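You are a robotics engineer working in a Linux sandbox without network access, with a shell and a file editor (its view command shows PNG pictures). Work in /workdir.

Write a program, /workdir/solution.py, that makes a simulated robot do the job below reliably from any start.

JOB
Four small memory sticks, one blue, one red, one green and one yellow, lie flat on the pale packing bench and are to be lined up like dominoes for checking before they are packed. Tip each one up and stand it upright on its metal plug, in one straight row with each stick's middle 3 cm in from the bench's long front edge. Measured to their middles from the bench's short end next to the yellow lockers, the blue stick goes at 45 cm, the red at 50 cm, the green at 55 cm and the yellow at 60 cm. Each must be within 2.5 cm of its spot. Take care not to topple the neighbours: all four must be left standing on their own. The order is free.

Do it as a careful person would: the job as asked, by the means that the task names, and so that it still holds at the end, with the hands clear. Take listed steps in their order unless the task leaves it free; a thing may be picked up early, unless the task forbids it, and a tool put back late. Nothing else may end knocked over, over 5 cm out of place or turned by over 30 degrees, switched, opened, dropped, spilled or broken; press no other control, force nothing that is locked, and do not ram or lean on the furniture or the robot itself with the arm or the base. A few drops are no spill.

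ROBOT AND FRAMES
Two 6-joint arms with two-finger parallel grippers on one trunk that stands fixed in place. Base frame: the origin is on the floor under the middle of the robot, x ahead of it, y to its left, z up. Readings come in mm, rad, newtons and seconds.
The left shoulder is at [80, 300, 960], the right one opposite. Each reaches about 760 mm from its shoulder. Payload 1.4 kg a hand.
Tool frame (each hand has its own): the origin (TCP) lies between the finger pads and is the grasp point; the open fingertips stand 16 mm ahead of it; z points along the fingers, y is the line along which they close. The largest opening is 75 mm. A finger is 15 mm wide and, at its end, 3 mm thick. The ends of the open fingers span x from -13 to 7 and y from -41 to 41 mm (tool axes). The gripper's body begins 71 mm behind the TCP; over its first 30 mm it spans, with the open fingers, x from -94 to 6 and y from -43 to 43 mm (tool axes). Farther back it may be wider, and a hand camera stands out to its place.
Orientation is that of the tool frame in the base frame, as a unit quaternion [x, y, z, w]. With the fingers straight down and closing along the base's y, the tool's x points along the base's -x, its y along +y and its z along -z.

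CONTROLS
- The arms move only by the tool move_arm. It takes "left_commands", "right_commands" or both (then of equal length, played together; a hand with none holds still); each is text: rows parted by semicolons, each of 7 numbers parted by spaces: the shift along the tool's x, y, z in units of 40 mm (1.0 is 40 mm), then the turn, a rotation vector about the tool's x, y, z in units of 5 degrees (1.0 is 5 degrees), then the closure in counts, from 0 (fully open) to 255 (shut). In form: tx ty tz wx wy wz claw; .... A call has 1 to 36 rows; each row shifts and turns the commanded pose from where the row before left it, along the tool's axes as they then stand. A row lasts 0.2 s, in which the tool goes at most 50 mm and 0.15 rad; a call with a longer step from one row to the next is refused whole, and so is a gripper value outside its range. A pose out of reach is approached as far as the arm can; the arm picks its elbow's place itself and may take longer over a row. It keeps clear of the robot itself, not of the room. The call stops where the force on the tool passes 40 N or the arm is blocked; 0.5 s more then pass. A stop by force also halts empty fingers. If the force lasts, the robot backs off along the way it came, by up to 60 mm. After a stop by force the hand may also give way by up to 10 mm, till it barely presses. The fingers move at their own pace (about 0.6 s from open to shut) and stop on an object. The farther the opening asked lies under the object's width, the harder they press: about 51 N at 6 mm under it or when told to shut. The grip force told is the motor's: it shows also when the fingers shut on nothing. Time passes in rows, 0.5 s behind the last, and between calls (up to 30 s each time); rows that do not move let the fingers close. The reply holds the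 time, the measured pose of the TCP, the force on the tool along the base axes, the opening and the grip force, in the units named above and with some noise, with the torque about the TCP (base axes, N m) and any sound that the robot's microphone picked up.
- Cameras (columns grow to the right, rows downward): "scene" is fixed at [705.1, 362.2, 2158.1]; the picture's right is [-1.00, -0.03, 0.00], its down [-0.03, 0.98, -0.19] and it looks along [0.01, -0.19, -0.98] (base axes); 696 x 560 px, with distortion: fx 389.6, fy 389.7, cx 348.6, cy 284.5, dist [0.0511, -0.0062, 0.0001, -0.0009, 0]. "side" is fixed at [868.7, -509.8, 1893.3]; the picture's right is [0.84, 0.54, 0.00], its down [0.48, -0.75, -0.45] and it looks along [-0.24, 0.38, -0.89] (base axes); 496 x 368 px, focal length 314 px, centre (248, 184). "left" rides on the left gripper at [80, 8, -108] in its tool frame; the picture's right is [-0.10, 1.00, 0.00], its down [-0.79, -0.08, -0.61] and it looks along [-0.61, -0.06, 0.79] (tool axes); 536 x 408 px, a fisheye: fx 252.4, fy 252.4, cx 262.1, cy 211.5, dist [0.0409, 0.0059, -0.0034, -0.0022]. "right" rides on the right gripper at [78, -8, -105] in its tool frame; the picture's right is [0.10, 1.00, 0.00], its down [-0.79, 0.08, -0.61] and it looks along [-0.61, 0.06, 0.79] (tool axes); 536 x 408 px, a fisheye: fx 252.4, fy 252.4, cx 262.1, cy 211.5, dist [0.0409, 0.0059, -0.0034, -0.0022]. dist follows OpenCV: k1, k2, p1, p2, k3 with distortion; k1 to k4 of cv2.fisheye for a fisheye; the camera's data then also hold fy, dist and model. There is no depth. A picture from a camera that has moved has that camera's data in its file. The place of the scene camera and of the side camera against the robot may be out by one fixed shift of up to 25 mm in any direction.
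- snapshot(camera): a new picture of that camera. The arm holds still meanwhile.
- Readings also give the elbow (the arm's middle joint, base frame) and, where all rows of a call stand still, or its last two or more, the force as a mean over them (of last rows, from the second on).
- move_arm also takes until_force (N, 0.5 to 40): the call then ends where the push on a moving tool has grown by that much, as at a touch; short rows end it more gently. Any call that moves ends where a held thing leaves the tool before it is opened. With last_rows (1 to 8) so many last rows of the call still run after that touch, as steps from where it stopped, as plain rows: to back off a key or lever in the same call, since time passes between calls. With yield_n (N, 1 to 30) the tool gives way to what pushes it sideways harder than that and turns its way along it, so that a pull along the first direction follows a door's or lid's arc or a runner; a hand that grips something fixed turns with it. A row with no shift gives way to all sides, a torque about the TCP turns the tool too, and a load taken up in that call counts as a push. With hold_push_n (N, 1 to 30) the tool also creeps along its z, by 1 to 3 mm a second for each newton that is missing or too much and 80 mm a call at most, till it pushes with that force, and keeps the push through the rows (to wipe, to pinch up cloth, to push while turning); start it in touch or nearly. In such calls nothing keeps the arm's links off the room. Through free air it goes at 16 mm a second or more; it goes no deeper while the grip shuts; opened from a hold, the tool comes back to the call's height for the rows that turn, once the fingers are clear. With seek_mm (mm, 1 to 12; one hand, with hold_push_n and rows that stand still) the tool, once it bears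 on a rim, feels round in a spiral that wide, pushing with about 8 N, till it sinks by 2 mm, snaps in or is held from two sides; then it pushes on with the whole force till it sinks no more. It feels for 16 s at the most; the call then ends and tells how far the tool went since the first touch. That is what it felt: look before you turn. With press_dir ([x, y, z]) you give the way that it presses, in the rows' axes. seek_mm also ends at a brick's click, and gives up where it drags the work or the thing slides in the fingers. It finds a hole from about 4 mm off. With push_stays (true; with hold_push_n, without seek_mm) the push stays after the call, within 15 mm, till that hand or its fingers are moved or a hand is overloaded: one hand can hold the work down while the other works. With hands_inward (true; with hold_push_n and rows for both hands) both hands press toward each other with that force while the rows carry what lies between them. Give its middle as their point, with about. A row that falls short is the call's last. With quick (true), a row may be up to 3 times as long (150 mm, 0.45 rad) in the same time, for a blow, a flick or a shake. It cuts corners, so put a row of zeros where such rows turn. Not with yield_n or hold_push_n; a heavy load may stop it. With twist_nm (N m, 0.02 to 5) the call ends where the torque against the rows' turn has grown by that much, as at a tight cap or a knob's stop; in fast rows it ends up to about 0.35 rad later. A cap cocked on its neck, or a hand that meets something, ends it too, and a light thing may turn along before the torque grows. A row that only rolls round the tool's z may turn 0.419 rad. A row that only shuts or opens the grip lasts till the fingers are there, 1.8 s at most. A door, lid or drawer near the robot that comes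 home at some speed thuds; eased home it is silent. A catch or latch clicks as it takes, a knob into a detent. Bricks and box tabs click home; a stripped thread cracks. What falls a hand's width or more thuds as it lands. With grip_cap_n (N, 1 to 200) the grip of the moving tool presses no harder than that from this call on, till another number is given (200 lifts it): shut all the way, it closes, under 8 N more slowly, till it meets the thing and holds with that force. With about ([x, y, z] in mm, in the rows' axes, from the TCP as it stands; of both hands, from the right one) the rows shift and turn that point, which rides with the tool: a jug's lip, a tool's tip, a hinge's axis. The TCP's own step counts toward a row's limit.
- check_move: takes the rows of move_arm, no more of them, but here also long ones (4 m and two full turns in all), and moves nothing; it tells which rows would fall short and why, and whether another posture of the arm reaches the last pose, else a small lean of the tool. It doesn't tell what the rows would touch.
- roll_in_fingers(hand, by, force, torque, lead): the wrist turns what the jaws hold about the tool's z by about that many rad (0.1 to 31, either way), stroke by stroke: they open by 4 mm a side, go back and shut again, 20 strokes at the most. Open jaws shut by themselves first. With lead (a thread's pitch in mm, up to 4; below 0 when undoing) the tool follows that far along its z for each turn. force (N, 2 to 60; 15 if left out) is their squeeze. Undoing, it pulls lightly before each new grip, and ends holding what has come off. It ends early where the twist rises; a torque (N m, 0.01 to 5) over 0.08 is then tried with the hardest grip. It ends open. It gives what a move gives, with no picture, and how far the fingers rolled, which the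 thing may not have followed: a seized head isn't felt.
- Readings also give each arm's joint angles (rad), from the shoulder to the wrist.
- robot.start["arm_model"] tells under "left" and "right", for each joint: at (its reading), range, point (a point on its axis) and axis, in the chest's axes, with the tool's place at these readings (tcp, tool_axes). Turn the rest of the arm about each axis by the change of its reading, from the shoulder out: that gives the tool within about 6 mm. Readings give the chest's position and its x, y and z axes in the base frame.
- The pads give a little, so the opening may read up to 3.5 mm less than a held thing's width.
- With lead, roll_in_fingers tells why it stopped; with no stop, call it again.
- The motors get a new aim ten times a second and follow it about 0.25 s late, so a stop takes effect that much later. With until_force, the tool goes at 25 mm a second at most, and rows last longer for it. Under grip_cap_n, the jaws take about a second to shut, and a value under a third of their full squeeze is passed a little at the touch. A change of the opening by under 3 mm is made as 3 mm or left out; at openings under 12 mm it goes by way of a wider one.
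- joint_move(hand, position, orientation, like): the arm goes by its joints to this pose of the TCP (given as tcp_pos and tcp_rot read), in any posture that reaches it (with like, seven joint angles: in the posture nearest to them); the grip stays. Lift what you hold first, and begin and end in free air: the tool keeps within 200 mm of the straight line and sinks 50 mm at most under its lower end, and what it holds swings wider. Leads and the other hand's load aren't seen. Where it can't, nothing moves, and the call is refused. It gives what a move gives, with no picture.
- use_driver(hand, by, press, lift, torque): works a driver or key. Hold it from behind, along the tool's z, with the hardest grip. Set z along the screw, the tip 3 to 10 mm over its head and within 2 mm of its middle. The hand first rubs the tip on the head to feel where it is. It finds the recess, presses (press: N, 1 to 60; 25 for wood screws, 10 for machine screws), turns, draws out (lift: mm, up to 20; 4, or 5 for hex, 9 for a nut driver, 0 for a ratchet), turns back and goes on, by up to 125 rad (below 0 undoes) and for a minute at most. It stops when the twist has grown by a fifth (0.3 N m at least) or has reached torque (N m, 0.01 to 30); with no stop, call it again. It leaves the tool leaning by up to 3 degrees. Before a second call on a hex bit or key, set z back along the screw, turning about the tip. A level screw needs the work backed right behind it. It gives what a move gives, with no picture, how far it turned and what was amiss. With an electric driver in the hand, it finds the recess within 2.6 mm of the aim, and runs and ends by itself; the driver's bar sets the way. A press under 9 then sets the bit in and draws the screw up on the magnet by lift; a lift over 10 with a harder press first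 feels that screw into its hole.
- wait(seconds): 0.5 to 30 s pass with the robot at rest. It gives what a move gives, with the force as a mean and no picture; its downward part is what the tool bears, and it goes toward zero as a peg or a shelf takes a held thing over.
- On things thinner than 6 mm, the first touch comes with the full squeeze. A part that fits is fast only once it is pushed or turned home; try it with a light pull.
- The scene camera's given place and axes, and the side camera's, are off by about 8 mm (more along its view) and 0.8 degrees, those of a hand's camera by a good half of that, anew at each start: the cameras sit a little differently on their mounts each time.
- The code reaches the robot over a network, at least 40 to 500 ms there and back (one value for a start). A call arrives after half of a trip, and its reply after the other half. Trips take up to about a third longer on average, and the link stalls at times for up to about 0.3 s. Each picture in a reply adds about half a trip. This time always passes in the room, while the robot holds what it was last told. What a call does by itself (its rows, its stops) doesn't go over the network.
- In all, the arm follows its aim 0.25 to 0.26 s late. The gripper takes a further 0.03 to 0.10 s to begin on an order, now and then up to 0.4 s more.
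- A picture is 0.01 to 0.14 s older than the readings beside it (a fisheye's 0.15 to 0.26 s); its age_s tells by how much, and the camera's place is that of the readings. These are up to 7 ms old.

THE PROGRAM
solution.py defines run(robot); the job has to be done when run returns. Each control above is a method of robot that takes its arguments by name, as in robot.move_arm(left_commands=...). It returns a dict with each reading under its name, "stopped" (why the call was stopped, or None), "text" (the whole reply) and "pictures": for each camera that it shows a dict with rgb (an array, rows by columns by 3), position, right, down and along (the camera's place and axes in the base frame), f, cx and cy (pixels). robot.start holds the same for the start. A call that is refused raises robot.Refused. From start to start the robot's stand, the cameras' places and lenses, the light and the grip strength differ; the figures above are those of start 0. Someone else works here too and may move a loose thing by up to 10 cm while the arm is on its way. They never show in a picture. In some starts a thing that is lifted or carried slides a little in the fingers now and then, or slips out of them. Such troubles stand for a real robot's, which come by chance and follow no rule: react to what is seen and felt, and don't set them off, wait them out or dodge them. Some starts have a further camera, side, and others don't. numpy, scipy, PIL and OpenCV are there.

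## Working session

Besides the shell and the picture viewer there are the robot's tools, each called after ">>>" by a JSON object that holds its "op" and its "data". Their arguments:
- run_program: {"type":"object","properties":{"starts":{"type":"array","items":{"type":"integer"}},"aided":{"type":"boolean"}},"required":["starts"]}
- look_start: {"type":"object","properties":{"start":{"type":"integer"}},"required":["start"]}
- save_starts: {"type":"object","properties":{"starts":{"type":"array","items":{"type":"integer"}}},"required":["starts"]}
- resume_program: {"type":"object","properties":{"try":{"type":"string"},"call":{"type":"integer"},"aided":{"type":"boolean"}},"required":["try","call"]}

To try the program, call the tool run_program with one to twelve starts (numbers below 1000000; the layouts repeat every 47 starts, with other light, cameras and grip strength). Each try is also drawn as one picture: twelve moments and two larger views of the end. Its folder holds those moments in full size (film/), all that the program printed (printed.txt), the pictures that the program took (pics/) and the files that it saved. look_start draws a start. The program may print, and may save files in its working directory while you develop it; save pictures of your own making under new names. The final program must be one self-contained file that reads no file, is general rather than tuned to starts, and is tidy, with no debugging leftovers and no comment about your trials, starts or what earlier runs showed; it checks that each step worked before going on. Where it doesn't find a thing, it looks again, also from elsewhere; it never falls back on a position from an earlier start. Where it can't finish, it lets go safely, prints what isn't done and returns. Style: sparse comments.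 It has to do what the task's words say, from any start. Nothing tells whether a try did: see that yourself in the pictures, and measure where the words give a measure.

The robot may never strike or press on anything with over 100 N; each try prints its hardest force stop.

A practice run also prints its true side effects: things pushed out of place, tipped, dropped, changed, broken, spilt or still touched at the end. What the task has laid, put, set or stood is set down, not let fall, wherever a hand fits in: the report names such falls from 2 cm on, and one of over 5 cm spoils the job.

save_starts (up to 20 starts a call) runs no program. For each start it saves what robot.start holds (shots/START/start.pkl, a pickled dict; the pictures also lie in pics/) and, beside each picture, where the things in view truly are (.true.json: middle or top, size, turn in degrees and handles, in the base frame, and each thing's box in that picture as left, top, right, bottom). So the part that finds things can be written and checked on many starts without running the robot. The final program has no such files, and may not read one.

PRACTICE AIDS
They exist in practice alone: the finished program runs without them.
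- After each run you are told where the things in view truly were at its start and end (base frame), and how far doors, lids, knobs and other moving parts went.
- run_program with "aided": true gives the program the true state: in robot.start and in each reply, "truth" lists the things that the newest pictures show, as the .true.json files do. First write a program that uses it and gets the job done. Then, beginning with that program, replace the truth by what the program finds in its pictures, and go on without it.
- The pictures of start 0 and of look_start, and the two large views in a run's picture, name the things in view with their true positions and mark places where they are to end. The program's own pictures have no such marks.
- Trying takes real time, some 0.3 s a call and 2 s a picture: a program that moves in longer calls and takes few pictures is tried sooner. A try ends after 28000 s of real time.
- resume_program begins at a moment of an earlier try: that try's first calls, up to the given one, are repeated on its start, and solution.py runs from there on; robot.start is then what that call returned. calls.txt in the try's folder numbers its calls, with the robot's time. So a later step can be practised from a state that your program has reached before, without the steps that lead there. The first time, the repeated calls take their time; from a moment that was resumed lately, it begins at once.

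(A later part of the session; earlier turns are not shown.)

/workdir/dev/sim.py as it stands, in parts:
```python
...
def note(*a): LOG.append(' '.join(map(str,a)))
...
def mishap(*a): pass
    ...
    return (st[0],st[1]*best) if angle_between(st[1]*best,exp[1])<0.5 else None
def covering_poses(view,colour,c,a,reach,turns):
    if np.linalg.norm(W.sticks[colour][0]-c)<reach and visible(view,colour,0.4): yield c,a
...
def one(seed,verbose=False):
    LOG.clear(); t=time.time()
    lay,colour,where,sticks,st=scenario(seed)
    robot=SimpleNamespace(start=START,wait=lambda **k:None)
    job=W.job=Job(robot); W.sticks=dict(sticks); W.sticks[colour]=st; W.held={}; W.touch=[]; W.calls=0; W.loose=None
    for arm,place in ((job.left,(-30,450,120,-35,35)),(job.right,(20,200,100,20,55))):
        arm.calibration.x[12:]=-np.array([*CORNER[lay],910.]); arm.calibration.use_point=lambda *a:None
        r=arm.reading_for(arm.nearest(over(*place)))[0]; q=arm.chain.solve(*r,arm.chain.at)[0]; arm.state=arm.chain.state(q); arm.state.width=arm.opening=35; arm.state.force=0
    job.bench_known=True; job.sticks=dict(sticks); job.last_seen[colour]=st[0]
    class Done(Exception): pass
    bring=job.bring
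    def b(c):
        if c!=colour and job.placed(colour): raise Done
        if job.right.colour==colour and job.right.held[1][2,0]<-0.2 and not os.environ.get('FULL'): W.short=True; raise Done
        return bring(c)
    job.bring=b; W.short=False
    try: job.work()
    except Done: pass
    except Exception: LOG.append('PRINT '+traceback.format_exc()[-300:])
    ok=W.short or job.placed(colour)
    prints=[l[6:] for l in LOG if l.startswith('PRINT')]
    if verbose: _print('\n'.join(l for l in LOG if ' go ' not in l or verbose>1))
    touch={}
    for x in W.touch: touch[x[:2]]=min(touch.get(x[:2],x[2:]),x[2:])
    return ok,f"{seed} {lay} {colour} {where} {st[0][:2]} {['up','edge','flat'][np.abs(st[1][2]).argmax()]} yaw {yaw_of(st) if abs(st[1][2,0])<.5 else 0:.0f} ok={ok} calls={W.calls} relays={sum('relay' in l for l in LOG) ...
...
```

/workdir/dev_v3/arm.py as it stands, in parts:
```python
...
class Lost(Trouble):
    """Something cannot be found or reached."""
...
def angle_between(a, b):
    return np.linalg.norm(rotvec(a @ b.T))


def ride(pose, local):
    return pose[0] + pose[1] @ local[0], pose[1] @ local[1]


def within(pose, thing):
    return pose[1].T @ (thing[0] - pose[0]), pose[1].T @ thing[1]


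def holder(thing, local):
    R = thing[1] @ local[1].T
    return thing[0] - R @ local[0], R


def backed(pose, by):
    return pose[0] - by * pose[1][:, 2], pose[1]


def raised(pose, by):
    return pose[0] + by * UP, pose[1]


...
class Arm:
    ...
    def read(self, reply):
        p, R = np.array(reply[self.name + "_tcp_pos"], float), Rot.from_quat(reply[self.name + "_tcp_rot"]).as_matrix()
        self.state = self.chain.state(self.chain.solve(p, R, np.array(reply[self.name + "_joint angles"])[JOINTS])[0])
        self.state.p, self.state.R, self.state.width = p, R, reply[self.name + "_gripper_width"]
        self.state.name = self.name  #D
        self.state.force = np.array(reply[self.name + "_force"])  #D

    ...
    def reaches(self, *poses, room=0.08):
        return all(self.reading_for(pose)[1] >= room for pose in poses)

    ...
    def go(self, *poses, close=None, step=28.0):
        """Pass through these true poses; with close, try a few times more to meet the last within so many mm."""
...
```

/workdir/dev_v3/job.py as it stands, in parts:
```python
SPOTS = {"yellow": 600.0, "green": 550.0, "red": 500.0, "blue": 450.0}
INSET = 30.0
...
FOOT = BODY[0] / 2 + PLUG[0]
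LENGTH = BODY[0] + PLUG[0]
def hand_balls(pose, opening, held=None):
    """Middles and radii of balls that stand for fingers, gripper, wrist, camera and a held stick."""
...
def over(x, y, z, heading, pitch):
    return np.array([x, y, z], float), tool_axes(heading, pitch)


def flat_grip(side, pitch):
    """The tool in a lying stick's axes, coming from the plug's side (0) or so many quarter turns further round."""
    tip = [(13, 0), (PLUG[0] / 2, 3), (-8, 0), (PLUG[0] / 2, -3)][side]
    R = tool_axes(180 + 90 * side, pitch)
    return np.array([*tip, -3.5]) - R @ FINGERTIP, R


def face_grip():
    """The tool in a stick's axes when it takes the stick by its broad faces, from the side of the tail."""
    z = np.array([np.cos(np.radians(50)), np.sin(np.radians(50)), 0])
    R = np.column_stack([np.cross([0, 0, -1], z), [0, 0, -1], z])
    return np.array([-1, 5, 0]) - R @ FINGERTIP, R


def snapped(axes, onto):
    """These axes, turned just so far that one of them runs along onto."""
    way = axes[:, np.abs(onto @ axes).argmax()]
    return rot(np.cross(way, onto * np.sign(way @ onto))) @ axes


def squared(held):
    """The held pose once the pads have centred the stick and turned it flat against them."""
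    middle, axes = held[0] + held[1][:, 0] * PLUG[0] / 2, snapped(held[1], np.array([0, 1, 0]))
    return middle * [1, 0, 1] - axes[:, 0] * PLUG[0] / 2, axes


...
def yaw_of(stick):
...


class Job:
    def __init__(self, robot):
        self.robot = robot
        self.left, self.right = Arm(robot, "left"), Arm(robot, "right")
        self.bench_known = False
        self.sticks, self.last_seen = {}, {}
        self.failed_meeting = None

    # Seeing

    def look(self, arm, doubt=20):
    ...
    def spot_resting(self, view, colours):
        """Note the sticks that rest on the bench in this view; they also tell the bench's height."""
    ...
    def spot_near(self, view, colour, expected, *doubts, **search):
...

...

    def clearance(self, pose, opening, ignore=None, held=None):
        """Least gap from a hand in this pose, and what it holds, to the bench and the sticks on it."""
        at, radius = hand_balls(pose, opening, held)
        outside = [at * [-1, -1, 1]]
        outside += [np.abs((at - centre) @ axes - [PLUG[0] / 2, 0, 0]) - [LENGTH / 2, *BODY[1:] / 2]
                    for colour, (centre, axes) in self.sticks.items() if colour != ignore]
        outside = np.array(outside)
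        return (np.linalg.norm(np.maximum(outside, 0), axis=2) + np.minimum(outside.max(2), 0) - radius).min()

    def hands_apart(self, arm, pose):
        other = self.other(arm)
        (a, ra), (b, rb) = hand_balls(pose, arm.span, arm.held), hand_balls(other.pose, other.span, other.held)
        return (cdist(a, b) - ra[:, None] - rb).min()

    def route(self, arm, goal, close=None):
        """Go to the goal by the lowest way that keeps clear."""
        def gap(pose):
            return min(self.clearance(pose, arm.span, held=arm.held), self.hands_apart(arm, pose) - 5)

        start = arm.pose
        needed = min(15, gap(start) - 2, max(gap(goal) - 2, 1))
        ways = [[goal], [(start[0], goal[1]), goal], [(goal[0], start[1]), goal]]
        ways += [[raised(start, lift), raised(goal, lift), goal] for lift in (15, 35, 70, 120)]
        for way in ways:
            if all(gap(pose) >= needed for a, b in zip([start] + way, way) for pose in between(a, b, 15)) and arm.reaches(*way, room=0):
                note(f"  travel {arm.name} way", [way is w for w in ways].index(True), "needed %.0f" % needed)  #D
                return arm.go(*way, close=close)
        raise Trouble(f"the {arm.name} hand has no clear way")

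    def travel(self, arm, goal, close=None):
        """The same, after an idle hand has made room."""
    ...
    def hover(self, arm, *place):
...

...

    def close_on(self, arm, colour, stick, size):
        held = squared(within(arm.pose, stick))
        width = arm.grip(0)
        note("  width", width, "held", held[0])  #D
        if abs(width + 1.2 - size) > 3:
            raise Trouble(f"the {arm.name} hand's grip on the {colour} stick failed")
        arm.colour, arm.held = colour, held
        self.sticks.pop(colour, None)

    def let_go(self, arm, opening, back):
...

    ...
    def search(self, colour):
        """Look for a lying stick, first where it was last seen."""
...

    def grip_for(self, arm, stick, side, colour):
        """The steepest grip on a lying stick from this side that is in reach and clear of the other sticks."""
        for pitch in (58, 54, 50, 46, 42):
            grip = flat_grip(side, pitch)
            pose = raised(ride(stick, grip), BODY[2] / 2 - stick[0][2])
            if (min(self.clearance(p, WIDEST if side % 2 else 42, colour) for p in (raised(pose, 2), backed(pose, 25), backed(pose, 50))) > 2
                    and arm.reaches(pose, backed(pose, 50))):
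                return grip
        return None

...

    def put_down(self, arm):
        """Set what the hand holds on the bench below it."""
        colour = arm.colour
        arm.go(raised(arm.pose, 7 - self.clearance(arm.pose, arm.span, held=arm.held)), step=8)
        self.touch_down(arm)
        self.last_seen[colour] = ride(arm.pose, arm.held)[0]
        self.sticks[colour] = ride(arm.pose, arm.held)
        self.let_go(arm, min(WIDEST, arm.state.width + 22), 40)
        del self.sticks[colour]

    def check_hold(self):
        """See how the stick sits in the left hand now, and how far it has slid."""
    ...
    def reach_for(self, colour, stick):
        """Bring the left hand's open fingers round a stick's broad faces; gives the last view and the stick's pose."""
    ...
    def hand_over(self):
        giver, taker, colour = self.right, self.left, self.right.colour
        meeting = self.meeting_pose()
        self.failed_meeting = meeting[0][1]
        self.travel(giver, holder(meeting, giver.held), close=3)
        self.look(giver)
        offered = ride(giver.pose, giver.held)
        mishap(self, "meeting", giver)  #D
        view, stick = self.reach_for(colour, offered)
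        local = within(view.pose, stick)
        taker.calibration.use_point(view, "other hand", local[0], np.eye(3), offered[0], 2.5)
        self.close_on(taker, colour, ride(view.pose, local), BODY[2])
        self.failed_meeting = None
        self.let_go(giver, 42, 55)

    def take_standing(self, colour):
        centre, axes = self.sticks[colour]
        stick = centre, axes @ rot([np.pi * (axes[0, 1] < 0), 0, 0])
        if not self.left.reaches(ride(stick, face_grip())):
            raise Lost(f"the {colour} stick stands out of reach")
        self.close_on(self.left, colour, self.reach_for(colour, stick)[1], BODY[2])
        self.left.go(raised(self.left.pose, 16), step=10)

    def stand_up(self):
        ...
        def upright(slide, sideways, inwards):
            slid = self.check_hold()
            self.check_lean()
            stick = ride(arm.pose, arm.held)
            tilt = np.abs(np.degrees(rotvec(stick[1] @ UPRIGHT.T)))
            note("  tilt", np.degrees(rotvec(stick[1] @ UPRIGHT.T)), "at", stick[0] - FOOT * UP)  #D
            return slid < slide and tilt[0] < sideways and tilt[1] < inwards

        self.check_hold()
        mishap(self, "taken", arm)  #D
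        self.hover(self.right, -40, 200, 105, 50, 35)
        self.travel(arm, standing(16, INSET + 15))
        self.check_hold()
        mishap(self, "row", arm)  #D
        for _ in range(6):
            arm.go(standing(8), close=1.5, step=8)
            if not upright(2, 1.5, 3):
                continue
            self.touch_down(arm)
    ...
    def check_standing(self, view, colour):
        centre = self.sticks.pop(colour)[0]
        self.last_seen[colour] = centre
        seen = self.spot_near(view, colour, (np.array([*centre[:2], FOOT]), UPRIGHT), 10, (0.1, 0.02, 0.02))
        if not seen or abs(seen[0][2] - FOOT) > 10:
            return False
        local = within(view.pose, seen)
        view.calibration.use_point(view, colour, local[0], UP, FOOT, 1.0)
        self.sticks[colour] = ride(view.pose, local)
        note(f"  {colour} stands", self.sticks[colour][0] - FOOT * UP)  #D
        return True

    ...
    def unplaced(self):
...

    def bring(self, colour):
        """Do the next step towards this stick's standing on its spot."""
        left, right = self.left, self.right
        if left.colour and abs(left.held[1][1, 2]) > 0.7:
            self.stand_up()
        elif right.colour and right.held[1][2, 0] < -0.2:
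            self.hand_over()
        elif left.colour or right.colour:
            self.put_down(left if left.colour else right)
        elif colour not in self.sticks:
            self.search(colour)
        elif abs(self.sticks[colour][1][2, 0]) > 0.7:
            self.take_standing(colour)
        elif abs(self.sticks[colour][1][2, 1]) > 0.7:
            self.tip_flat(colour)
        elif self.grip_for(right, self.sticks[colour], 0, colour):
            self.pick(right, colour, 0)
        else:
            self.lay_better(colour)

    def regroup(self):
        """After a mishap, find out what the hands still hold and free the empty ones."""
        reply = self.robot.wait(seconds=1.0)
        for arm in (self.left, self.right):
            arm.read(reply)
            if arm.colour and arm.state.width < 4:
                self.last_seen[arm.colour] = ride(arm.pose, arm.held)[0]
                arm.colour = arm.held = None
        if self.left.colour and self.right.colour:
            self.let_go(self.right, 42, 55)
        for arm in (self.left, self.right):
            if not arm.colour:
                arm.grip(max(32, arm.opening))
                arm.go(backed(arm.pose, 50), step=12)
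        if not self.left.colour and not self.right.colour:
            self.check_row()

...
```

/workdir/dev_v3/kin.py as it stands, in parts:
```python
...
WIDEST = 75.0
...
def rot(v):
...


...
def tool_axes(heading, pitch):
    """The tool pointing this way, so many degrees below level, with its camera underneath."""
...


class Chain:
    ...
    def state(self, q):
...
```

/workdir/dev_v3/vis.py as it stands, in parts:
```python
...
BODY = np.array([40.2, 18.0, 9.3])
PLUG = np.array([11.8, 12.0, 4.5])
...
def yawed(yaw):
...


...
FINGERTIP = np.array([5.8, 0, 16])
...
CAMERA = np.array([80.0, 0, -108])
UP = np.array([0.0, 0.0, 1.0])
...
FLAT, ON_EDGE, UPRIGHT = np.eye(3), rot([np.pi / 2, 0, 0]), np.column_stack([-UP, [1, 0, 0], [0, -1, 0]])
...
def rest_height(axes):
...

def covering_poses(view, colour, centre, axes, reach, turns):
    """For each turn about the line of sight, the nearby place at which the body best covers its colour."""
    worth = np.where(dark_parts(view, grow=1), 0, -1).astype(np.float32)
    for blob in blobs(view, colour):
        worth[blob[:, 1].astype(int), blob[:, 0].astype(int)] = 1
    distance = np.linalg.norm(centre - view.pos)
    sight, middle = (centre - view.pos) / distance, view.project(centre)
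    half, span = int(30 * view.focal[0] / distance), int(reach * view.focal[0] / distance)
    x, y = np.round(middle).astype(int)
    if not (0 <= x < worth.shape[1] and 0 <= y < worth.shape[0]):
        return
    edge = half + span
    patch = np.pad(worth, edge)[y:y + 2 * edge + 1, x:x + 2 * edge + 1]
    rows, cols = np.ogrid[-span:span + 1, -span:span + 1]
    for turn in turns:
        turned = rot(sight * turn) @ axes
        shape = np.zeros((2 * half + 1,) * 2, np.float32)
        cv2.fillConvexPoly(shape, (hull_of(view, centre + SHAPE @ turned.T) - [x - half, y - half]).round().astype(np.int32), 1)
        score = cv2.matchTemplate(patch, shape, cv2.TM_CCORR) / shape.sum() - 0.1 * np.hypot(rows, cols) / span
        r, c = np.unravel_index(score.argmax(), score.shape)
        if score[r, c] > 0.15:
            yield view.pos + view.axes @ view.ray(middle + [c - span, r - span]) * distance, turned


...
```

```bash
cd /workdir/dev; python - <<'E'
s=open('job.py').read()
def rep(a,b,n=1):
    global s
    assert s.count(a)==n,(a,s.count(a))
    s=s.replace(a,b)
def between(a,b,new):
    global s
    i=s.index(a); j=s.index(b,i); s=s[:i]+new+s[j:]

between('def flat_grip(','def face_grip(','''def lying_grip(rest, side, pitch):
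    """The tool in a lying stick's axes, coming from the plug's side (0) or so many quarter turns further round."""
    tip = [(13, 0), (PLUG[0] / 2, 3), (-8, 0), (PLUG[0] / 2, -3)][side]
    R = tool_axes(180 + 90 * side, pitch)
    return rest.T @ ([*tip, 2 if rest is ON_EDGE and side % 2 == 0 else -3.5] - R @ FINGERTIP), rest.T @ R


''')
rep('''def snapped(axes, onto):''','''def width_in(grip):
    return np.abs(grip[1][:, 1]) @ [LENGTH, *BODY[1:]]


def holds_with(arm, grip):
    return arm.colour and angle_between(arm.held[1].T, grip[1]) < 0.8


def rest_of(stick):
    return (UPRIGHT, ON_EDGE, FLAT)[np.abs(stick[1][2]).argmax()]


def snapped(axes, onto):''')
rep('''        self.failed_meeting = None

    # Seeing''','''        self.failed_meeting, self.failed_picks = None, []

    # Seeing''')
between('    def clearance(','    def hands_apart(','''    def gaps(self, points, ignore=None):
        """How far each point is from the bench and the sticks on it."""
        outside = [points * [-1, -1, 1]]
        outside += [np.abs((points - centre) @ axes - [PLUG[0] / 2, 0, 0]) - [LENGTH / 2, *BODY[1:] / 2]
                    for colour, (centre, axes) in self.sticks.items() if colour != ignore]
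        outside = np.array(outside)
        return (np.linalg.norm(np.maximum(outside, 0), axis=2) + np.minimum(outside.max(2), 0)).min(0)

    def clearance(self, pose, opening, ignore=None, held=None):
        at, radius = hand_balls(pose, opening, held)
        return (self.gaps(at, ignore) - radius).min()

''')
rep('''    def close_on(self, arm, colour, stick, size):
        held = squared(within(arm.pose, stick))
''','''    def close_on(self, arm, colour, stick):
        held = squared(within(arm.pose, stick))
        size = width_in((held[0], held[1].T))
''')
rep("self.close_on(taker, colour, ride(view.pose, local), BODY[2])","self.close_on(taker, colour, ride(view.pose, local))")
rep("self.reach_for(colour, stick)[1], BODY[2])","self.reach_for(colour, stick)[1])")
between('    def grip_for(','    def put_down(','''    def has_room(self, arm, colour, stick, grip, play):
        """Whether the hand can come to this grip on a stick, work its fingers there, and leave."""
        pose = ride(stick, grip)
        poses = raised(pose, 2), raised(pose, 22), backed(pose, 25), backed(pose, 50)
        return (min(self.clearance(pose, width_in(grip) + wider, colour) for pose in poses for wider in (0, play)) > 1.5
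                and arm.reaches(*poses, room=0.05))

    def grip_for(self, arm, colour, stick, side):
        """A grip on a lying stick from this side that has room, and leaves the stick in sight."""
        stick = np.array([*stick[0][:2], rest_height(stick[1])]), stick[1]
        for pitch in (58, 54, 50, 46, 42) if self.failed_picks.count((arm, colour, side)) < 3 else ():
            grip = lying_grip(rest_of(stick), side, pitch)
            eyes = [ride(backed(ride(stick, grip), back), (CAMERA, FLAT))[0] for back in (0, 50)]
            if (all(self.gaps(np.linspace(eye, stick[0] + 4 * UP, 40), colour).min() > 3 for eye in eyes)
                    and self.has_room(arm, colour, stick, grip, 23)):
                return grip
        return None

    def pick(self, arm, colour, side):
        """Take a lying stick; False if it no longer lies as it did."""
        stick = self.sticks[colour]
        grip = self.grip_for(arm, colour, stick, side)
        self.failed_picks.append((arm, colour, side))
        arm.opening = min(WIDEST, width_in(grip) + 24)
        self.travel(arm, backed(ride(stick, grip), 50))
        for height in (14, 0, 0, 0, None):
            view, before = self.look(arm), stick
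            if not self.spot_resting(view, [colour]) and (height == 14 or not list(covering_poses(view, colour, *stick, 3))):
                self.last_seen[colour] = self.sticks.pop(colour)[0]
                arm.go(backed(arm.pose, 30))
                return False
            stick = self.sticks[colour]
            if np.linalg.norm(stick[0] - before[0]) > (20 if height == 14 else 9) or angle_between(stick[1], before[1]) > 0.2:
                self.spot_resting(view, [other for other in self.unplaced() if other != colour])
                arm.go(backed(arm.pose, 30))
                return False
            off = ride(stick, grip)[0] - arm.pose[0]
            note("  grasp off", off @ stick[1])  #D
            if height is None or np.linalg.norm(off[:2]) < 3 and abs(off[2]) < 1.8:
                break
            arm.go(raised(ride(stick, grip), height), close=2, step=10)
        self.close_on(arm, colour, stick)
        self.failed_picks = []
        arm.go(raised(arm.pose, 22), step=10)
        return True

    def better_lays(self, colour):
        """Ways to lay a stick down anew for the right hand, the best first. One on its narrow side is leant over."""
        rest = rest_of(self.sticks[colour])
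        grips = [(arm, side, self.grip_for(arm, colour, self.sticks[colour], side)) for arm in (self.right, self.left) for side in (0, 2, 1, 3)]
        others = [centre for other, (centre, _) in self.sticks.items() if other != colour]
        places = [place for y in (330, 280, 380, 230, 180, 130) for place in ((75, y), (55, y), (100, y))
                  if all(np.linalg.norm(place - centre[:2]) > 60 for centre in others)]
        for lean in (0.6, 0) if rest is ON_EDGE else (0,):
            for turn, place, (arm, side, grip), way in itertools.product(sorted(range(-180, 180, 15), key=abs), places, grips, {lean, -lean}):
                axes = yawed(np.radians(215 + turn)) @ rest @ rot([way, 0, 0])
                target = np.array([*place, rest_height(axes)]), axes
                if (grip and not (lean and side % 2) and self.has_room(arm, colour, target, grip, 13)
                        and any(self.grip_for(self.right, colour, (target[0], yawed(np.radians(215 + turn))), k) for k in range(4))):
                    yield arm, side, target

    def lay_better(self, colour):
        for arm, side, target in self.better_lays(colour):
            note("  relay", arm.name, side, target[0], yaw_of(target), target[1][2])  #D
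            if self.pick(arm, colour, side):
                self.travel(arm, holder(raised(target, 18), arm.held))
                self.put_down(arm)
            return
        raise Lost(f"the {colour} stick cannot be taken where it lies")

''')
rep('''        self.sticks[colour] = ride(arm.pose, arm.held)
        self.let_go(arm, min(WIDEST, arm.state.width + 22), 40)
        del self.sticks[colour]
''','''        self.let_go(arm, arm.state.width + 14, 50)
''')
between('        if left.colour and abs(left.held','    def regroup(','''        if holds_with(left, face_grip()):
            self.stand_up()
        elif holds_with(right, lying_grip(FLAT, 0, 50)):
            self.hand_over()
        elif left.colour or right.colour:
            self.put_down(left if left.colour else right)
        elif colour not in self.sticks:
            self.search(colour)
        elif rest_of(self.sticks[colour]) is UPRIGHT:
            self.take_standing(colour)
        elif rest_of(self.sticks[colour]) is FLAT and self.grip_for(right, colour, self.sticks[colour], 0):
            self.pick(right, colour, 0)
        else:
            self.lay_better(colour)

''')
rep('''            if not arm.colour:
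                arm.grip(max(32, arm.opening))
                arm.go(backed(arm.pose, 50), step=12)
''','''            if not arm.colour and arm.pose[0][2] < 80:
                arm.grip(max(32, arm.opening))
                arm.go(backed(arm.pose, 50), step=12)
''')
open('job.py','w').write(s)
v=open('vis.py').read()
v=v.replace("def covering_poses(view, colour, centre, axes, reach, turns):","def covering_poses(view, colour, centre, axes, reach, turns=(0,)):")
open('vis.py','w').write(v)
t=open('sim.py').read()
t=t.replace("arm.state.force=0\n","arm.state.force=0; arm.aim=arm.state.p,arm.state.R\n").replace("c,a,reach,turns):","c,a,reach,turns=0):").replace("job.right.held[1][2,0]<-0.2","holds_with(job.right,lying_grip(FLAT,0,50))")
open('sim.py','w').write(t)
E
timeout 570 python sim.py 0 100 | grep -v "ok=True.*{} \[\]"
```

```text
7 B blue meet [109.4 397.4] flat yaw 109 ok=False calls=8 relays=0 t=1 {} ['the blue stick cannot be taken where it lies']
10 B blue source [137.1 150.6] up yaw 0 ok=False calls=8 relays=0 t=0 {} ['the blue stick stands out of reach']
13 B blue source [ 15.4 276.7] up yaw 0 ok=False calls=8 relays=0 t=0 {} ['the blue stick stands out of reach']
17 C red source [ 70.9 151.3] edge yaw 265 ok=False calls=52 relays=0 t=2 {} ['the red stick cannot be taken where it lies']
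19 B red row [ 82.4 525.9] flat yaw 112 ok=False calls=52 relays=0 t=2 {} ['the red stick cannot be taken where it lies']
21 A green source [ 27.9 204. ] up yaw 0 ok=False calls=94 relays=0 t=3 {} ['the green stick stands out of reach']
25 B red row [ 89.  456.1] flat yaw 215 ok=False calls=52 relays=0 t=2 {} ['the red stick cannot be taken where it lies']
28 B red source [ 62.8 267.8] up yaw 0 ok=False calls=52 relays=0 t=1 {} ['the red stick stands out of reach']
31 B red source [20.8 53.3] flat yaw 352 ok=False calls=165 relays=6 t=15 {} ['the right hand has no clear way']
32 C blue row [ 77.8 481.3] flat yaw 114 ok=False calls=13 relays=0 t=1 {} ['the blue stick cannot be taken where it lies']
59 C blue meet [126.9 251.8] up yaw 0 ok=False calls=8 relays=0 t=0 {} ['the blue stick stands out of reach']
67 B blue row [ 46.8 399.7] edge yaw 80 ok=False calls=8 relays=0 t=9 {} ['the blue stick cannot be taken where it lies']
68 C green row [ 73.4 597.3] edge yaw 47 ok=False calls=98 relays=0 t=3 {} ['the green stick cannot be taken where it lies']
70 B red row [ 56.9 462.8] flat yaw 282 ok=False calls=52 relays=0 t=8 {} ['the red stick cannot be taken where it lies']
72 A blue source [ 22.5 115.7] up yaw 0 ok=False calls=8 relays=0 t=0 {} ['the blue stick stands out of reach']
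73 B blue row [ 94.6 469.6] flat yaw 37 ok=False calls=8 relays=0 t=1 {} ['the blue stick cannot be taken where it lies']
76 B red source [ 59.8 186.1] up yaw 0 ok=False calls=52 relays=0 t=2 {} ['the red stick stands out of reach', 'the right hand has no clear way']
77 C yellow source [ 94.9 103.4] flat yaw 115 ok=False calls=131 relays=0 t=4 {} ['the yellow stick cannot be taken where it lies']
88 B red row [ 24. 459.] flat yaw 74 ok=False calls=52 relays=0 t=9 {('left', 'red'): (np.float64(-4.4), 66)} ['the red stick cannot be taken where it lies']
99 A blue meet [ 78.8 328.2] edge yaw 335 ok=False calls=134 relays=6 t=13 {} ['the left hand has no clear way']
ok 80 of 100 touch 1
```

```bash
cd /workdir/dev; python sim.py v 31 1 2>&1| grep -v "down\|grasp\|rests" | head -50; echo; python sim.py v 99 1 2>&1| grep -v "down\|grasp\|rests" | head -30; echo;  python sim.py v 76 1 2>&1| grep -v "down\|grasp\|rests" | head -30; python sim.py v 88 1 2>&1| sed -n 55,70p
```

```text
== red ['red', 'blue']
  travel right way 0 needed 15
   right go [ 20.  80. 110.] miss [-0.  0.  0.] [-0. -0.  0.] tries -1
== red ['red', 'blue']
  relay right 2 [ 55.  230.    4.7] 335.0 [0. 0. 1.]
  travel right way 0 needed 15
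   right go [-17.   58.4  60.2] miss [-0. -0. -0.] [-0. -0.  0.] tries -1
   right go [ 9.3 54.9 31.8] miss [-0. -0. -0.] [-0. -0. -0.] tries 0
   right go [ 9.3 54.9 17.8] miss [-0. -0.  0.] [-0.  0. -0.] tries 0
  width 16.8 held [-2.9 -0.  17.3]
   right go [ 9.3 54.9 39.8] miss [-0. -0. -0.] [ 0. -0.  0.] tries -1
PRINT the right hand has no clear way
TROUBLE the right hand has no clear way
== red ['red', 'blue']
== red ['red', 'blue']
   right go [ 9.2 54.9 24.8] miss [-0. -0.  0.] [-0.  0. -0.] tries -1
   right go [ 9.2 54.9 22.8] miss [-0.  0.  0.] [-0.  0. -0.] tries -1
   right go [ 9.2 54.9 20.8] miss [-0.  0.  0.] [-0.  0. -0.] tries -1
   right go [ 9.2 54.9 18.8] miss [-0.  0.  0.] [-0.  0. -0.] tries -1
   right go [ 9.2 54.9 17.8] miss [-0.  0.  1.] [-0.  0. -0.] tries -1
   right go [ 9.2 54.9 17.8] miss [-0.  0.  3.] [-0.  0. -0.] tries -1
   right go [ 9.2 54.9 17.8] miss [-0. -0.  5.] [-0.  0. -0.] tries -1
   right go [ 9.2 54.9 17.8] miss [0. 0. 1.] [-0.  0. -0.] tries -1
   right go [-17.   58.4  60.2] miss [-0. -0. -0.] [ 0. -0.  0.] tries -1
== red ['red', 'blue']
  travel right way 0 needed 15
   right go [ 20.  80. 110.] miss [-0. -0. -0.] [ 0. -0.  0.] tries -1
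== red ['red', 'blue']
  relay right 2 [ 55.  230.    4.7] 335.0 [0. 0. 1.]
  travel right way 0 needed 15
   right go [-17.   58.4  60.2] miss [-0. -0. -0.] [-0. -0.  0.] tries -1
   right go [ 9.2 54.9 31.8] miss [-0. -0. -0.] [-0. -0. -0.] tries 0
   right go [ 9.2 54.9 17.8] miss [-0. -0.  0.] [-0.  0. -0.] tries 0
  width 16.8 held [-2.9 -0.  17.3]
   right go [ 9.2 54.9 39.8] miss [-0. -0. -0.] [ 0. -0.  0.] tries -1
PRINT the right hand has no clear way
TROUBLE the right hand has no clear way
== red ['red', 'blue']
== red ['red', 'blue']
   right go [ 9.2 54.9 24.8] miss [-0. -0.  0.] [-0.  0. -0.] tries -1
   right go [ 9.2 54.9 22.8] miss [-0.  0.  0.] [-0.  0. -0.] tries -1
   right go [ 9.2 54.9 20.8] miss [-0.  0.  0.] [-0.  0. -0.] tries -1
   right go [ 9.2 54.9 18.8] miss [-0.  0.  0.] [-0.  0. -0.] tries -1
   right go [ 9.2 54.9 17.8] miss [-0.  0.  1.] [-0.  0. -0.] tries -1
   right go [ 9.2 54.9 17.8] miss [-0.  0.  3.] [-0.  0. -0.] tries -1
   right go [ 9.2 54.9 17.8] miss [-0. -0.  5.] [-0.  0. -0.] tries -1
   right go [ 9.2 54.9 17.8] miss [0. 0. 1.] [-0.  0. -0.] tries -1
   right go [-17.1  58.4  60.2] miss [-0. -0. -0.] [ 0. -0.  0.] tries -1
== red ['red', 'blue']
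  travel right way 0 needed 15

== blue ['blue']
  travel right way 0 needed 15
   right go [ 20. 370. 110.] miss [-0. -0. -0.] [ 0. -0.  0.] tries -1
== blue ['blue']
  relay left 2 [ 55.  330.   10.1] 230.0 [ 0.   0.8 -0.6]
  travel right way 0 needed 15
   right go [ 10.  157.6 120. ] miss [-0.  0.  0.] [-0. -0. -0.] tries -1
  travel left way 0 needed 15
   left go [ 37.1 347.6  65.3] miss [-0.  0. -0.] [-0. -0. -0.] tries -1
   left go [ 66.2 334.   41. ] miss [-0.  0. -0.] [-0. -0. -0.] tries 0
   left go [ 66.2 334.   27. ] miss [ 0. -0.  0.] [0. 0. 0.] tries 0
  width 8.100000000000001 held [ 1.   0.  22.7]
   left go [ 66.2 334.   49. ] miss [-0.  0. -0.] [-0. -0. -0.] tries -1
PRINT the left hand has no clear way
TROUBLE the left hand has no clear way
== blue ['blue']
== blue ['blue']
   left go [ 66.2 334.   34. ] miss [ 0. -0.  0.] [0. 0. 0.] tries -1
   left go [ 66.2 334.   32. ] miss [ 0. -0.  0.] [0. 0. 0.] tries -1
   left go [ 66.2 334.   30. ] miss [ 0. -0.  0.] [0. 0. 0.] tries -1
   left go [ 66.2 334.   28. ] miss [ 0. -0.  0.] [0. 0. 0.] tries -1
   left go [ 66.2 334.   27. ] miss [ 0. -0.  1.] [0. 0. 0.] tries -1
   left go [ 66.2 334.   27. ] miss [ 0. -0.  3.] [0. 0. 0.] tries -1
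   left go [ 66.2 334.   27. ] miss [ 0. -0.  5.] [0. 0. 0.] tries -1
   left go [ 66.2 334.   27. ] miss [ 0. -0.  1.] [0. 0. 0.] tries -1
   left go [ 37.1 347.7  65.3] miss [-0.  0. -0.] [0. 0. 0.] tries -1
== blue ['blue']
  travel left way 0 needed 15
   left go [-30. 560. 120.] miss [-0. -0. -0.] [ 0. -0.  0.] tries -1
  travel right way 0 needed 15

== red ['red', 'blue']
  travel right way 0 needed 15
   right go [ 20. 230. 110.] miss [-0. -0. -0.] [ 0. -0.  0.] tries -1
== red ['red', 'blue']
PRINT the red stick stands out of reach
TROUBLE the red stick stands out of reach
== red ['red', 'blue']
  travel right way 0 needed 15
   right go [ -0. 200. 120.] miss [-0. -0. -0.] [ 0. -0. -0.] tries -1
  travel left way 0 needed 15
   left go [-50. 525. 110.] miss [-0.  0.  0.] [ 0. -0. -0.] tries -1
  yellow stands [ 32.7 602.    0.4]
  green stands [ 30.2 552.1   0.4]
== red ['red', 'blue']
PRINT the red stick stands out of reach
TROUBLE the red stick stands out of reach
== red ['red', 'blue']
  yellow stands [ 32.7 602.    0.4]
  green stands [ 30.2 552.1   0.4]
== red ['red', 'blue']
PRINT the red stick stands out of reach
TROUBLE the red stick stands out of reach
== blue ['blue']
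  yellow stands [ 32.7 602.    0.4]
  green stands [ 30.2 552.1   0.4]
== blue ['blue']
  travel right way 0 needed 15
   right go [19.2 86.3 60.2] miss [-0. -0.  0.] [ 0. -0. -0.] tries -1
   right go [44.1 95.3 31.8] miss [-0.  0. -0.] [ 0. -0. -0.] tries 0
   right go [44.1 95.3 17.8] miss [-0. -0.  0.] [-0.  0.  0.] tries 0
  travel right way 0 needed 15
   right go [-40. 200. 105.] miss [-0. -0. -0.] [ 0. -0. -0.] tries -1
  travel left way 0 needed 8
   left go [ 41.5 450.   63.6] miss [-0.  0.  0.] [-0.  0.  0.] tries -1
  held [-15.6  -3.5  -0. ] width 8.100000000000001
   left go [ 26.5 450.   55.5] miss [-0.  0. -0.] [0. 0. 0.] tries 0
  held [-15.6  -3.5  -0. ] width 8.100000000000001
  travel right way 0 needed 15
   right go [-60. 335. 105.] miss [-0.  0. -0.] [ 0. -0.  0.] tries -1
  tilt [0. 0. 0.] at [ 30.  450.    7.9]
   left go [ 26.5 450.   53.5] miss [-0. -0.  0.] [0. 0. 0.] tries -1
   down [ 30.  450.   37.8] behind 0.0 0
   left go [ 26.5 450.   51.5] miss [-0. -0.  0.] [0. 0. 0.] tries -1
   down [ 30.  450.   35.8] behind 0.0 0
   left go [ 26.5 450.   49.5] miss [-0. -0.  0.] [0. 0. 0.] tries -1
   down [ 30.  450.   33.8] behind 0.0 0
```

```bash
cd /workdir/dev; python - <<'E'
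s=open('job.py').read()
def rep(a,b,n=1):
    global s
    assert s.count(a)==n,(a,s.count(a))
    s=s.replace(a,b)
rep("ways += [[raised(start, lift), raised(goal, lift), goal] for lift in (15, 35, 70, 120)]","ways += [[move(start, by), move(goal, by), goal] for by in (15, 35, 70, 120) for move in (raised, backed)]")
rep('''        return (min(self.clearance(pose, width_in(grip) + wider, colour) for pose in poses for wider in (0, play)) > 1.5
                and arm.reaches(*poses, room=0.05))''','''        return (pose[1][0, 2] > 0.08 and arm.reaches(*poses, room=0.05)
                and min(self.clearance(pose, width_in(grip) + wider, colour) for pose in poses for wider in (0, play)) > 1.5)''')
open('job.py','w').write(s)
E
python sim.py s 31 99 76; python sim.py v 88 1 2>&1| grep -v "down\|grasp" | sed -n 25,75p
```

```text
31 B red source [20.8 53.3] flat yaw 352 ok=True calls=52 relays=2 t=2 {} []
99 A blue meet [ 78.8 328.2] edge yaw 335 ok=True calls=33 relays=1 t=1 {} []
76 B red source [ 59.8 186.1] up yaw 0 ok=False calls=52 relays=0 t=2 {} ['the red stick stands out of reach']
ok 2 of 3 touch 0
  yellow stands [ 28.1 597.9   0.4]
  green stands [ 30.1 549.2   0.4]
== blue ['blue']
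  travel right way 0 needed 15
   right go [19.2 86.3 60.2] miss [-0. -0.  0.] [ 0. -0. -0.] tries -1
  rests blue [ 59.7 101.    4.7] 2 200
   right go [44.1 95.3 31.8] miss [-0.  0. -0.] [ 0. -0. -0.] tries 0
  rests blue [ 59.7 101.    4.7] 2 200
   right go [44.1 95.3 17.8] miss [-0. -0.  0.] [-0.  0.  0.] tries 0
  rests blue [ 59.7 101.    4.7] 2 200
  width 16.8 held [-7.1  0.  19.9]
   right go [44.1 95.3 39.8] miss [-0. -0. -0.] [ 0. -0. -0.] tries -1
== blue ['blue']
  meeting [ 60 290  38] [-0.6 -0.8 -0.3] ease 12.3
  travel right way 0 needed 15
   right go [ 52.2 271.8  45.4] miss [-0. -0. -0.] [ 0. -0. -0.] tries 0
  travel left way 0 needed 15
   left go [ 51.7 347.6  63.6] miss [-0.  0. -0.] [ 0.  0. -0.] tries -1
   left go [ 59.6 323.2  52.3] miss [-0.  0. -0.] [-0. -0.  0.] tries 0
   left go [ 65.7 304.1  43.4] miss [-0.  0. -0.] [-0. -0.  0.] tries 0
  width 8.100000000000001 held [10.  -0.  12.4]
   right go [ 40.9 230.6  80.1] miss [-0.  0. -0.] [ 0. -0. -0.] tries -1
== blue ['blue']
  held [-15.6  -3.5  -0. ] width 8.100000000000001
  travel right way 0 needed 15
   right go [-40. 200. 105.] miss [-0. -0. -0.] [ 0. -0. -0.] tries -1
  travel left way 0 needed 8
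   left go [ 41.5 450.   63.6] miss [-0.  0.  0.] [-0.  0.  0.] tries -1
  held [-15.6  -3.5  -0. ] width 8.100000000000001
   left go [ 26.5 450.   55.5] miss [-0.  0. -0.] [0. 0. 0.] tries 0
  held [-15.6  -3.5  -0. ] width 8.100000000000001
  travel right way 0 needed 15
   right go [-60. 335. 105.] miss [-0.  0. -0.] [ 0. -0.  0.] tries -1
  tilt [0. 0. 0.] at [ 30.  450.    7.9]
   left go [ 26.5 450.   53.5] miss [-0. -0.  0.] [0. 0. 0.] tries -1
   left go [ 26.5 450.   51.5] miss [-0. -0.  0.] [0. 0. 0.] tries -1
   left go [ 26.5 450.   49.5] miss [-0. -0.  0.] [0. 0. 0.] tries -1
   left go [ 26.5 450.   47.6] miss [-0.   0.   0.1] [0. 0. 0.] tries -1
   left go [ 26.5 450.   47.6] miss [-0.   0.   2.1] [0. 0. 0.] tries -1
   left go [ 26.5 450.   47.6] miss [-0.   0.   4.1] [0. 0. 0.] tries -1
   left go [ 26.4 450.   47.6] miss [-0.   0.   6.1] [0. 0. 0.] tries -1
   left go [ 26.4 450.   47.6] miss [ 0. -0.  1.] [0. 0. 0.] tries -1
  held [-15.6  -3.5  -0. ] width 8.100000000000001
  tilt [0. 0. 0.] at [ 30. 450.   0.]
   left go [-19.5 450.   86.2] miss [-0.  0. -0.] [-0. -0. -0.] tries -1
  blue stands [ 29.3 450.    0.2]
  travel right way 0 needed 15
   right go [ 20. 200. 100.] miss [-0. -0. -0.] [ 0. -0. -0.] tries -1
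  travel left way 0 needed 15
   left go [-30. 450. 120.] miss [-0. -0.  0.] [-0. -0.  0.] tries -1
== None []
```

```bash
cd /workdir/dev; python - <<'E'
s=open('job.py').read()
def rep(a,b,n=1):
    global s
    assert s.count(a)==n,(a,s.count(a))
    s=s.replace(a,b)
def between(a,b,new):
    global s
    i=s.index(a); j=s.index(b,i); s=s[:i]+new+s[j:]
between('    def grip_for(','        arm.opening = min(WIDEST, width_in','''    def grips_for(self, arm, colour, stick, sides):
        """Grips on a lying stick that have room, leave it in sight, and have not failed again and again."""
        stick = np.array([*stick[0][:2], rest_height(stick[1])]), stick[1]
        for side, pitch in itertools.product(sides, (58, 54, 50, 46, 42)):
            grip = lying_grip(rest_of(stick), side, pitch)
            eyes = [ride(backed(ride(stick, grip), back), (CAMERA, FLAT))[0] for back in (0, 50)]
            if (sum(hand is arm and failed == colour and angle_between(axes, grip[1]) < 0.5 for hand, failed, axes in self.failed_picks) < 3
                    and all(self.gaps(np.linspace(eye, stick[0] + 4 * UP, 40), colour).min() > 3 for eye in eyes)
                    and self.has_room(arm, colour, stick, grip, 23)):
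                yield grip

    def pick(self, arm, colour, grip):
        """Take a lying stick; False if it no longer lies as it did."""
        stick = self.sticks[colour]
        self.failed_picks.append((arm, colour, grip[1]))
''')
between('    def better_lays(','    def put_down(','''    def better_lay(self, colour):
        """Arm, grip and pose with which to lay a stick down anew for the right hand. One on its narrow side is leant over."""
        rest = rest_of(self.sticks[colour])
        grips = [(arm, grip) for arm in (self.right, self.left) for grip in self.grips_for(arm, colour, self.sticks[colour], (0, 2, 1, 3))]
        others = [centre for other, (centre, _) in self.sticks.items() if other != colour]
        places = [place for y in (330, 280, 380, 230, 180, 130) for place in ((75, y), (55, y))
                  if all(np.linalg.norm(place - centre[:2]) > 60 for centre in others)]
        headings = [yawed(np.radians(215 + turn)) for turn in sorted(range(-180, 180, 15), key=abs)]
        for leans in ((0.6, -0.6), (0,)) if rest is ON_EDGE else ((0,),):
            for heading, place, (arm, grip), lean in itertools.product(headings, places, grips, leans):
                axes = heading @ rest @ rot([lean, 0, 0])
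                target = np.array([*place, rest_height(axes)]), axes
                if ((not lean or width_in(grip) < BODY[1]) and self.has_room(arm, colour, target, grip, 13)
                        and any(self.grips_for(self.right, colour, (target[0], heading), range(4)))):
                    note("  relay", arm.name, grip[1][:, 2], target[0], yaw_of(target), target[1][2])  #D
                    return arm, grip, target
        raise Lost(f"the {colour} stick cannot be taken where it lies")

    def take_lying(self, colour):
        """Pick a stick up for the hand-over, or else first lay it better for that."""
        stick = self.sticks[colour]
        grip = rest_of(stick) is FLAT and next(self.grips_for(self.right, colour, stick, [0]), None)
        if grip:
            self.pick(self.right, colour, grip)
            return
        arm, grip, target = self.better_lay(colour)
        if self.pick(arm, colour, grip):
            self.travel(arm, holder(raised(target, 18), arm.held))
            self.put_down(arm)

''')
between('        elif rest_of(self.sticks[colour]) is FLAT and','    def regroup(','''        else:
            self.take_lying(colour)

''')
open('job.py','w').write(s)
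E
timeout 575 python sim.py 0 200 | grep -v "ok=True.*t=.\? {} \[\]" | grep -v "stands out of reach'\]"
```

```text
7 B blue meet [109.4 397.4] flat yaw 109 ok=False calls=8 relays=0 t=1 {} ['the blue stick cannot be taken where it lies']
17 C red source [ 70.9 151.3] edge yaw 265 ok=False calls=52 relays=0 t=2 {} ['the red stick cannot be taken where it lies']
19 B red row [ 82.4 525.9] flat yaw 112 ok=False calls=52 relays=0 t=2 {} ['the red stick cannot be taken where it lies']
25 B red row [ 89.  456.1] flat yaw 215 ok=False calls=52 relays=0 t=2 {} ['the red stick cannot be taken where it lies']
32 C blue row [ 77.8 481.3] flat yaw 114 ok=False calls=13 relays=0 t=1 {} ['the blue stick cannot be taken where it lies']
68 C green row [ 73.4 597.3] edge yaw 47 ok=False calls=98 relays=0 t=3 {} ['the green stick cannot be taken where it lies']
73 B blue row [ 94.6 469.6] flat yaw 37 ok=False calls=8 relays=0 t=0 {} ['the blue stick cannot be taken where it lies']
77 C yellow source [ 94.9 103.4] flat yaw 115 ok=False calls=131 relays=0 t=4 {} ['the yellow stick cannot be taken where it lies']
111 A green row [ 76.5 574.4] flat yaw 287 ok=False calls=96 relays=0 t=3 {} ['the green stick cannot be taken where it lies']
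127 B red row [ 69.4 545.6] edge yaw 96 ok=False calls=54 relays=0 t=2 {} ['the red stick cannot be taken where it lies']
131 C green meet [ 32.1 247.2] up yaw 0 ok=False calls=117 relays=0 t=5 {('right', 'green'): (np.float64(-4.1), 92)} ['the right hand has no clear way']
132 A blue row [104.2 496.7] flat yaw 355 ok=False calls=10 relays=0 t=0 {} ['the blue stick cannot be taken where it lies']
139 B green row [ 34.5 585.7] edge yaw 29 ok=False calls=96 relays=0 t=3 {} ['the green stick cannot be taken where it lies']
150 A red row [ 83.8 530.7] flat yaw 111 ok=False calls=52 relays=0 t=2 {} ['the red stick cannot be taken where it lies']
152 C red row [ 89.3 540.4] flat yaw 117 ok=False calls=184 relays=6 t=7 {} ['the left hand has no clear way']
167 C blue row [ 91.  491.2] flat yaw 255 ok=False calls=10 relays=0 t=0 {} ['the blue stick cannot be taken where it lies']
169 B blue row [ 82.1 466. ] flat yaw 328 ok=False calls=8 relays=0 t=0 {} ['the blue stick cannot be taken where it lies']
171 A blue row [ 55.6 488.3] edge yaw 82 ok=False calls=11 relays=0 t=0 {} ['the blue stick cannot be taken where it lies']
173 C blue row [ 33.9 487.8] up yaw 0 ok=True calls=36 relays=0 t=1 {('left', 'red'): (np.float64(-4.2), 10)} []
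174 A green source [74.7 69.4] flat yaw 349 ok=False calls=115 relays=1 t=4 {} ['the green stick cannot be taken where it lies']
182 C blue row [ 36.6 463.3] up yaw 0 ok=False calls=161 relays=0 t=4 {} []
184 B green row [ 82.3 578.3] flat yaw 141 ok=False calls=96 relays=0 t=3 {} ['the green stick cannot be taken where it lies']
187 B red row [ 68.5 515.2] flat yaw 178 ok=False calls=52 relays=0 t=2 {} ['the red stick cannot be taken where it lies']
188 C green row [ 72.  569.6] flat yaw 246 ok=False calls=124 relays=3 t=4 {} ['the green stick cannot be taken where it lies']
ok 167 of 200 touch 2
```

```bash
cd /workdir/dev; python sim.py v 131 1 2>&1| sed -n '1,22p;80,95p'; python sim.py v 188 1 2>&1| grep -v "down\|grasp" | head -24;  python sim.py v 152 1 2>&1| grep -v "down\|grasp" | head -24
```

```text
== green ['green', 'red', 'blue']
  travel right way 0 needed 15
   right go [ 20. 230. 110.] miss [-0. -0. -0.] [ 0. -0.  0.] tries -1
  rests green [ 32.1 247.2  31.9] 0 0
  rests red [ 59.7 151.    4.7] 2 200
  rests blue [ 59.7 101.    4.7] 2 200
== green ['green', 'red', 'blue']
  travel right way 0 needed 15
   right go [ 10.  61. 120.] miss [-0.  0.  0.] [-0. -0. -0.] tries -1
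  travel left way 0 needed 15
   left go [ -9.5 251.   79.8] miss [-0.  0. -0.] [-0. -0. -0.] tries -1
  grasp off [-0. -0. 50.]
   left go [ 11.8 249.   61.8] miss [-0.  0. -0.] [-0. -0. -0.] tries 0
  grasp off [-0. -0. 22.]
   left go [ 28.6 247.5  47.6] miss [-0.  0. -0.] [-0. -0. -0.] tries 0
  grasp off [-0. -0.  0.]
  width 8.100000000000001 held [ 9.8 -0.  12.8]
   left go [ 28.6 247.5  63.6] miss [-0.  0. -0.] [-0. -0. -0.] tries -1
== green ['green', 'red', 'blue']
  held [-15.7  -3.5   0. ] width 8.100000000000001
PRINT the right hand has no clear way
TROUBLE the right hand has no clear way
   right go [ 44.1 145.3  31.8] miss [-0. -0. -0.] [ 0. -0.  0.] tries 0
  rests red [ 59.7 151.    4.7] 2 200
  grasp off [ -0.   0. -14.]
   right go [ 44.1 145.3  17.8] miss [-0. -0.  0.] [-0.  0.  0.] tries 0
  rests red [ 59.7 151.    4.7] 2 200
  grasp off [-0.  0. -0.]
  width 16.8 held [-7.1  0.  19.9]
   right go [ 44.1 145.3  39.8] miss [-0. -0. -0.] [ 0. -0. -0.] tries -1
== red ['red', 'blue']
  meeting [ 60 290  38] [-0.6 -0.6 -0.5] ease 12.4
  travel left way 0 needed 15
   left go [-30. 464. 120.] miss [-0. -0. -0.] [-0. -0.  0.] tries -1
  travel right way 0 needed 15
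   right go [ 46.6 274.   41.7] miss [-0. -0.  0.] [-0.  0.  0.] tries 0
  travel left way 0 needed 15
   left go [ 58.6 347.2  65.6] miss [-0.  0. -0.] [ 0.  0. -0.] tries -1
== green ['green', 'red', 'blue']
  travel left way 0 needed 15
   left go [ 20. 630. 120.] miss [-0.  0. -0.] [-0. -0. -0.] tries -1
  travel left way 0 needed 15
   left go [110. 560. 120.] miss [-0.  0. -0.] [-0. -0. -0.] tries -1
  travel left way 0 needed 15
   left go [ 20. 480. 120.] miss [-0.  0. -0.] [-0. -0. -0.] tries -1
  rests green [ 72.  569.6   4.7] 2 246
  rests red [ 59.7 151.    4.7] 2 200
== green ['green', 'red', 'blue']
  relay left [ 0.   0.6 -0.8] [ 75.  330.    4.7] 215.0 [0. 0. 1.]
  travel left way 3 needed 13
   left go [ 35.7 579.5  58. ] miss [-0.  0.  0.] [ 0.  0. -0.] tries -1
   left go [ 19.6 586.7  82.2] miss [-0. -0. -0.] [-0. -0.  0.] tries -1
== green ['green', 'red', 'blue']
  travel left way 0 needed 15
   left go [ 20. 630. 120.] miss [-0.  0.  0.] [ 0. -0. -0.] tries -1
  travel left way 0 needed 15
   left go [110. 560. 120.] miss [-0.  0. -0.] [-0. -0. -0.] tries -1
  travel left way 0 needed 15
   left go [ 20. 480. 120.] miss [-0.  0. -0.] [-0. -0. -0.] tries -1
  rests green [ 72.  569.6   4.7] 2 246
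  rests red [ 59.7 151.    4.7] 2 200
== green ['green', 'red', 'blue']
== red ['red', 'blue']
  travel left way 0 needed 15
   left go [110. 560. 120.] miss [-0.  0. -0.] [-0. -0. -0.] tries -1
  rests red [ 89.3 540.4   4.7] 2 117
== red ['red', 'blue']
  relay left [-0.7  0.  -0.7] [ 75.  330.    4.7] 199.99999999999997 [0. 0. 1.]
  travel left way 0 needed 1
   left go [ 62.7 592.1  49.6] miss [ 0. -0.  0.] [-0. -0.  0.] tries -1
  rests red [ 89.3 540.4   4.7] 2 117
   left go [ 79.7 559.   30.2] miss [-0. -0. -0.] [-0. -0. -0.] tries 0
  rests red [ 89.3 540.4   4.7] 2 117
   left go [ 79.7 559.   16.2] miss [-0.  0.  0.] [ 0.  0. -0.] tries 0
  rests red [ 89.3 540.4   4.7] 2 117
  width 16.8 held [-5.5  0.  23.3]
   left go [ 79.7 559.   38.2] miss [-0. -0. -0.] [-0. -0.  0.] tries -1
  travel right way 0 needed 15
   right go [ 10.  132.8 120. ] miss [-0. -0. -0.] [ 0. -0. -0.] tries -1
PRINT the left hand has no clear way
TROUBLE the left hand has no clear way
== red ['red', 'blue']
== red ['red', 'blue']
   left go [ 79.7 559.   27.8] miss [-0.  0.  0.] [ 0.  0. -0.] tries -1
   left go [ 79.7 559.   25.8] miss [0. 0. 0.] [ 0.  0. -0.] tries -1
   left go [ 79.7 559.   23.8] miss [0. 0. 0.] [ 0.  0. -0.] tries -1
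```

```bash
cd /workdir/dev; python - <<'E'
s=open('job.py').read()
def rep(a,b,n=1):
    global s
    assert s.count(a)==n,(a,s.count(a))
    s=s.replace(a,b)
rep("self.hover(self.right, -40, 200, 105, 50, 35)","self.hover(self.right, -40, min(200, arm.pose[0][1] - 100), 105, 50, 35)")
rep('''        if not self.left.reaches(ride(stick, face_grip())):
            raise Lost(f"the {colour} stick stands out of reach")''','''        if not self.has_room(self.left, colour, stick, face_grip(), 22):
            raise Lost(f"the {colour} stick cannot be taken where it stands")''')
rep('''        centre = self.sticks.pop(colour)[0]
        self.last_seen[colour] = centre
        seen = self.spot_near(view, colour, (np.array([*centre[:2], FOOT]), UPRIGHT), 10, (0.1, 0.02, 0.02))''','''        centre, axes = self.sticks.pop(colour)
        self.last_seen[colour] = centre
        seen = self.spot_near(view, colour, (np.array([*centre[:2], FOOT]), snapped(axes, UP)), 10, (0.1, 0.02, 0.02))''')
rep('''        self.check_hold()
        mishap(self, "taken", arm)  #D
''','''        self.check_hold()
        mishap(self, "taken", arm)  #D
        if self.gaps(np.array([[INSET, SPOTS[colour], 12]]))[0] < 10:
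            raise Lost(f"the {colour} stick's spot is not free")
''')
open('job.py','w').write(s)
E
FULL=1 timeout 575 python sim.py 200 320 | grep -v "ok=True.*t=.\? {} \[\]" | grep -v "taken where it [a-z]*'\]"
```

```text
ok 107 of 120 touch 0
```

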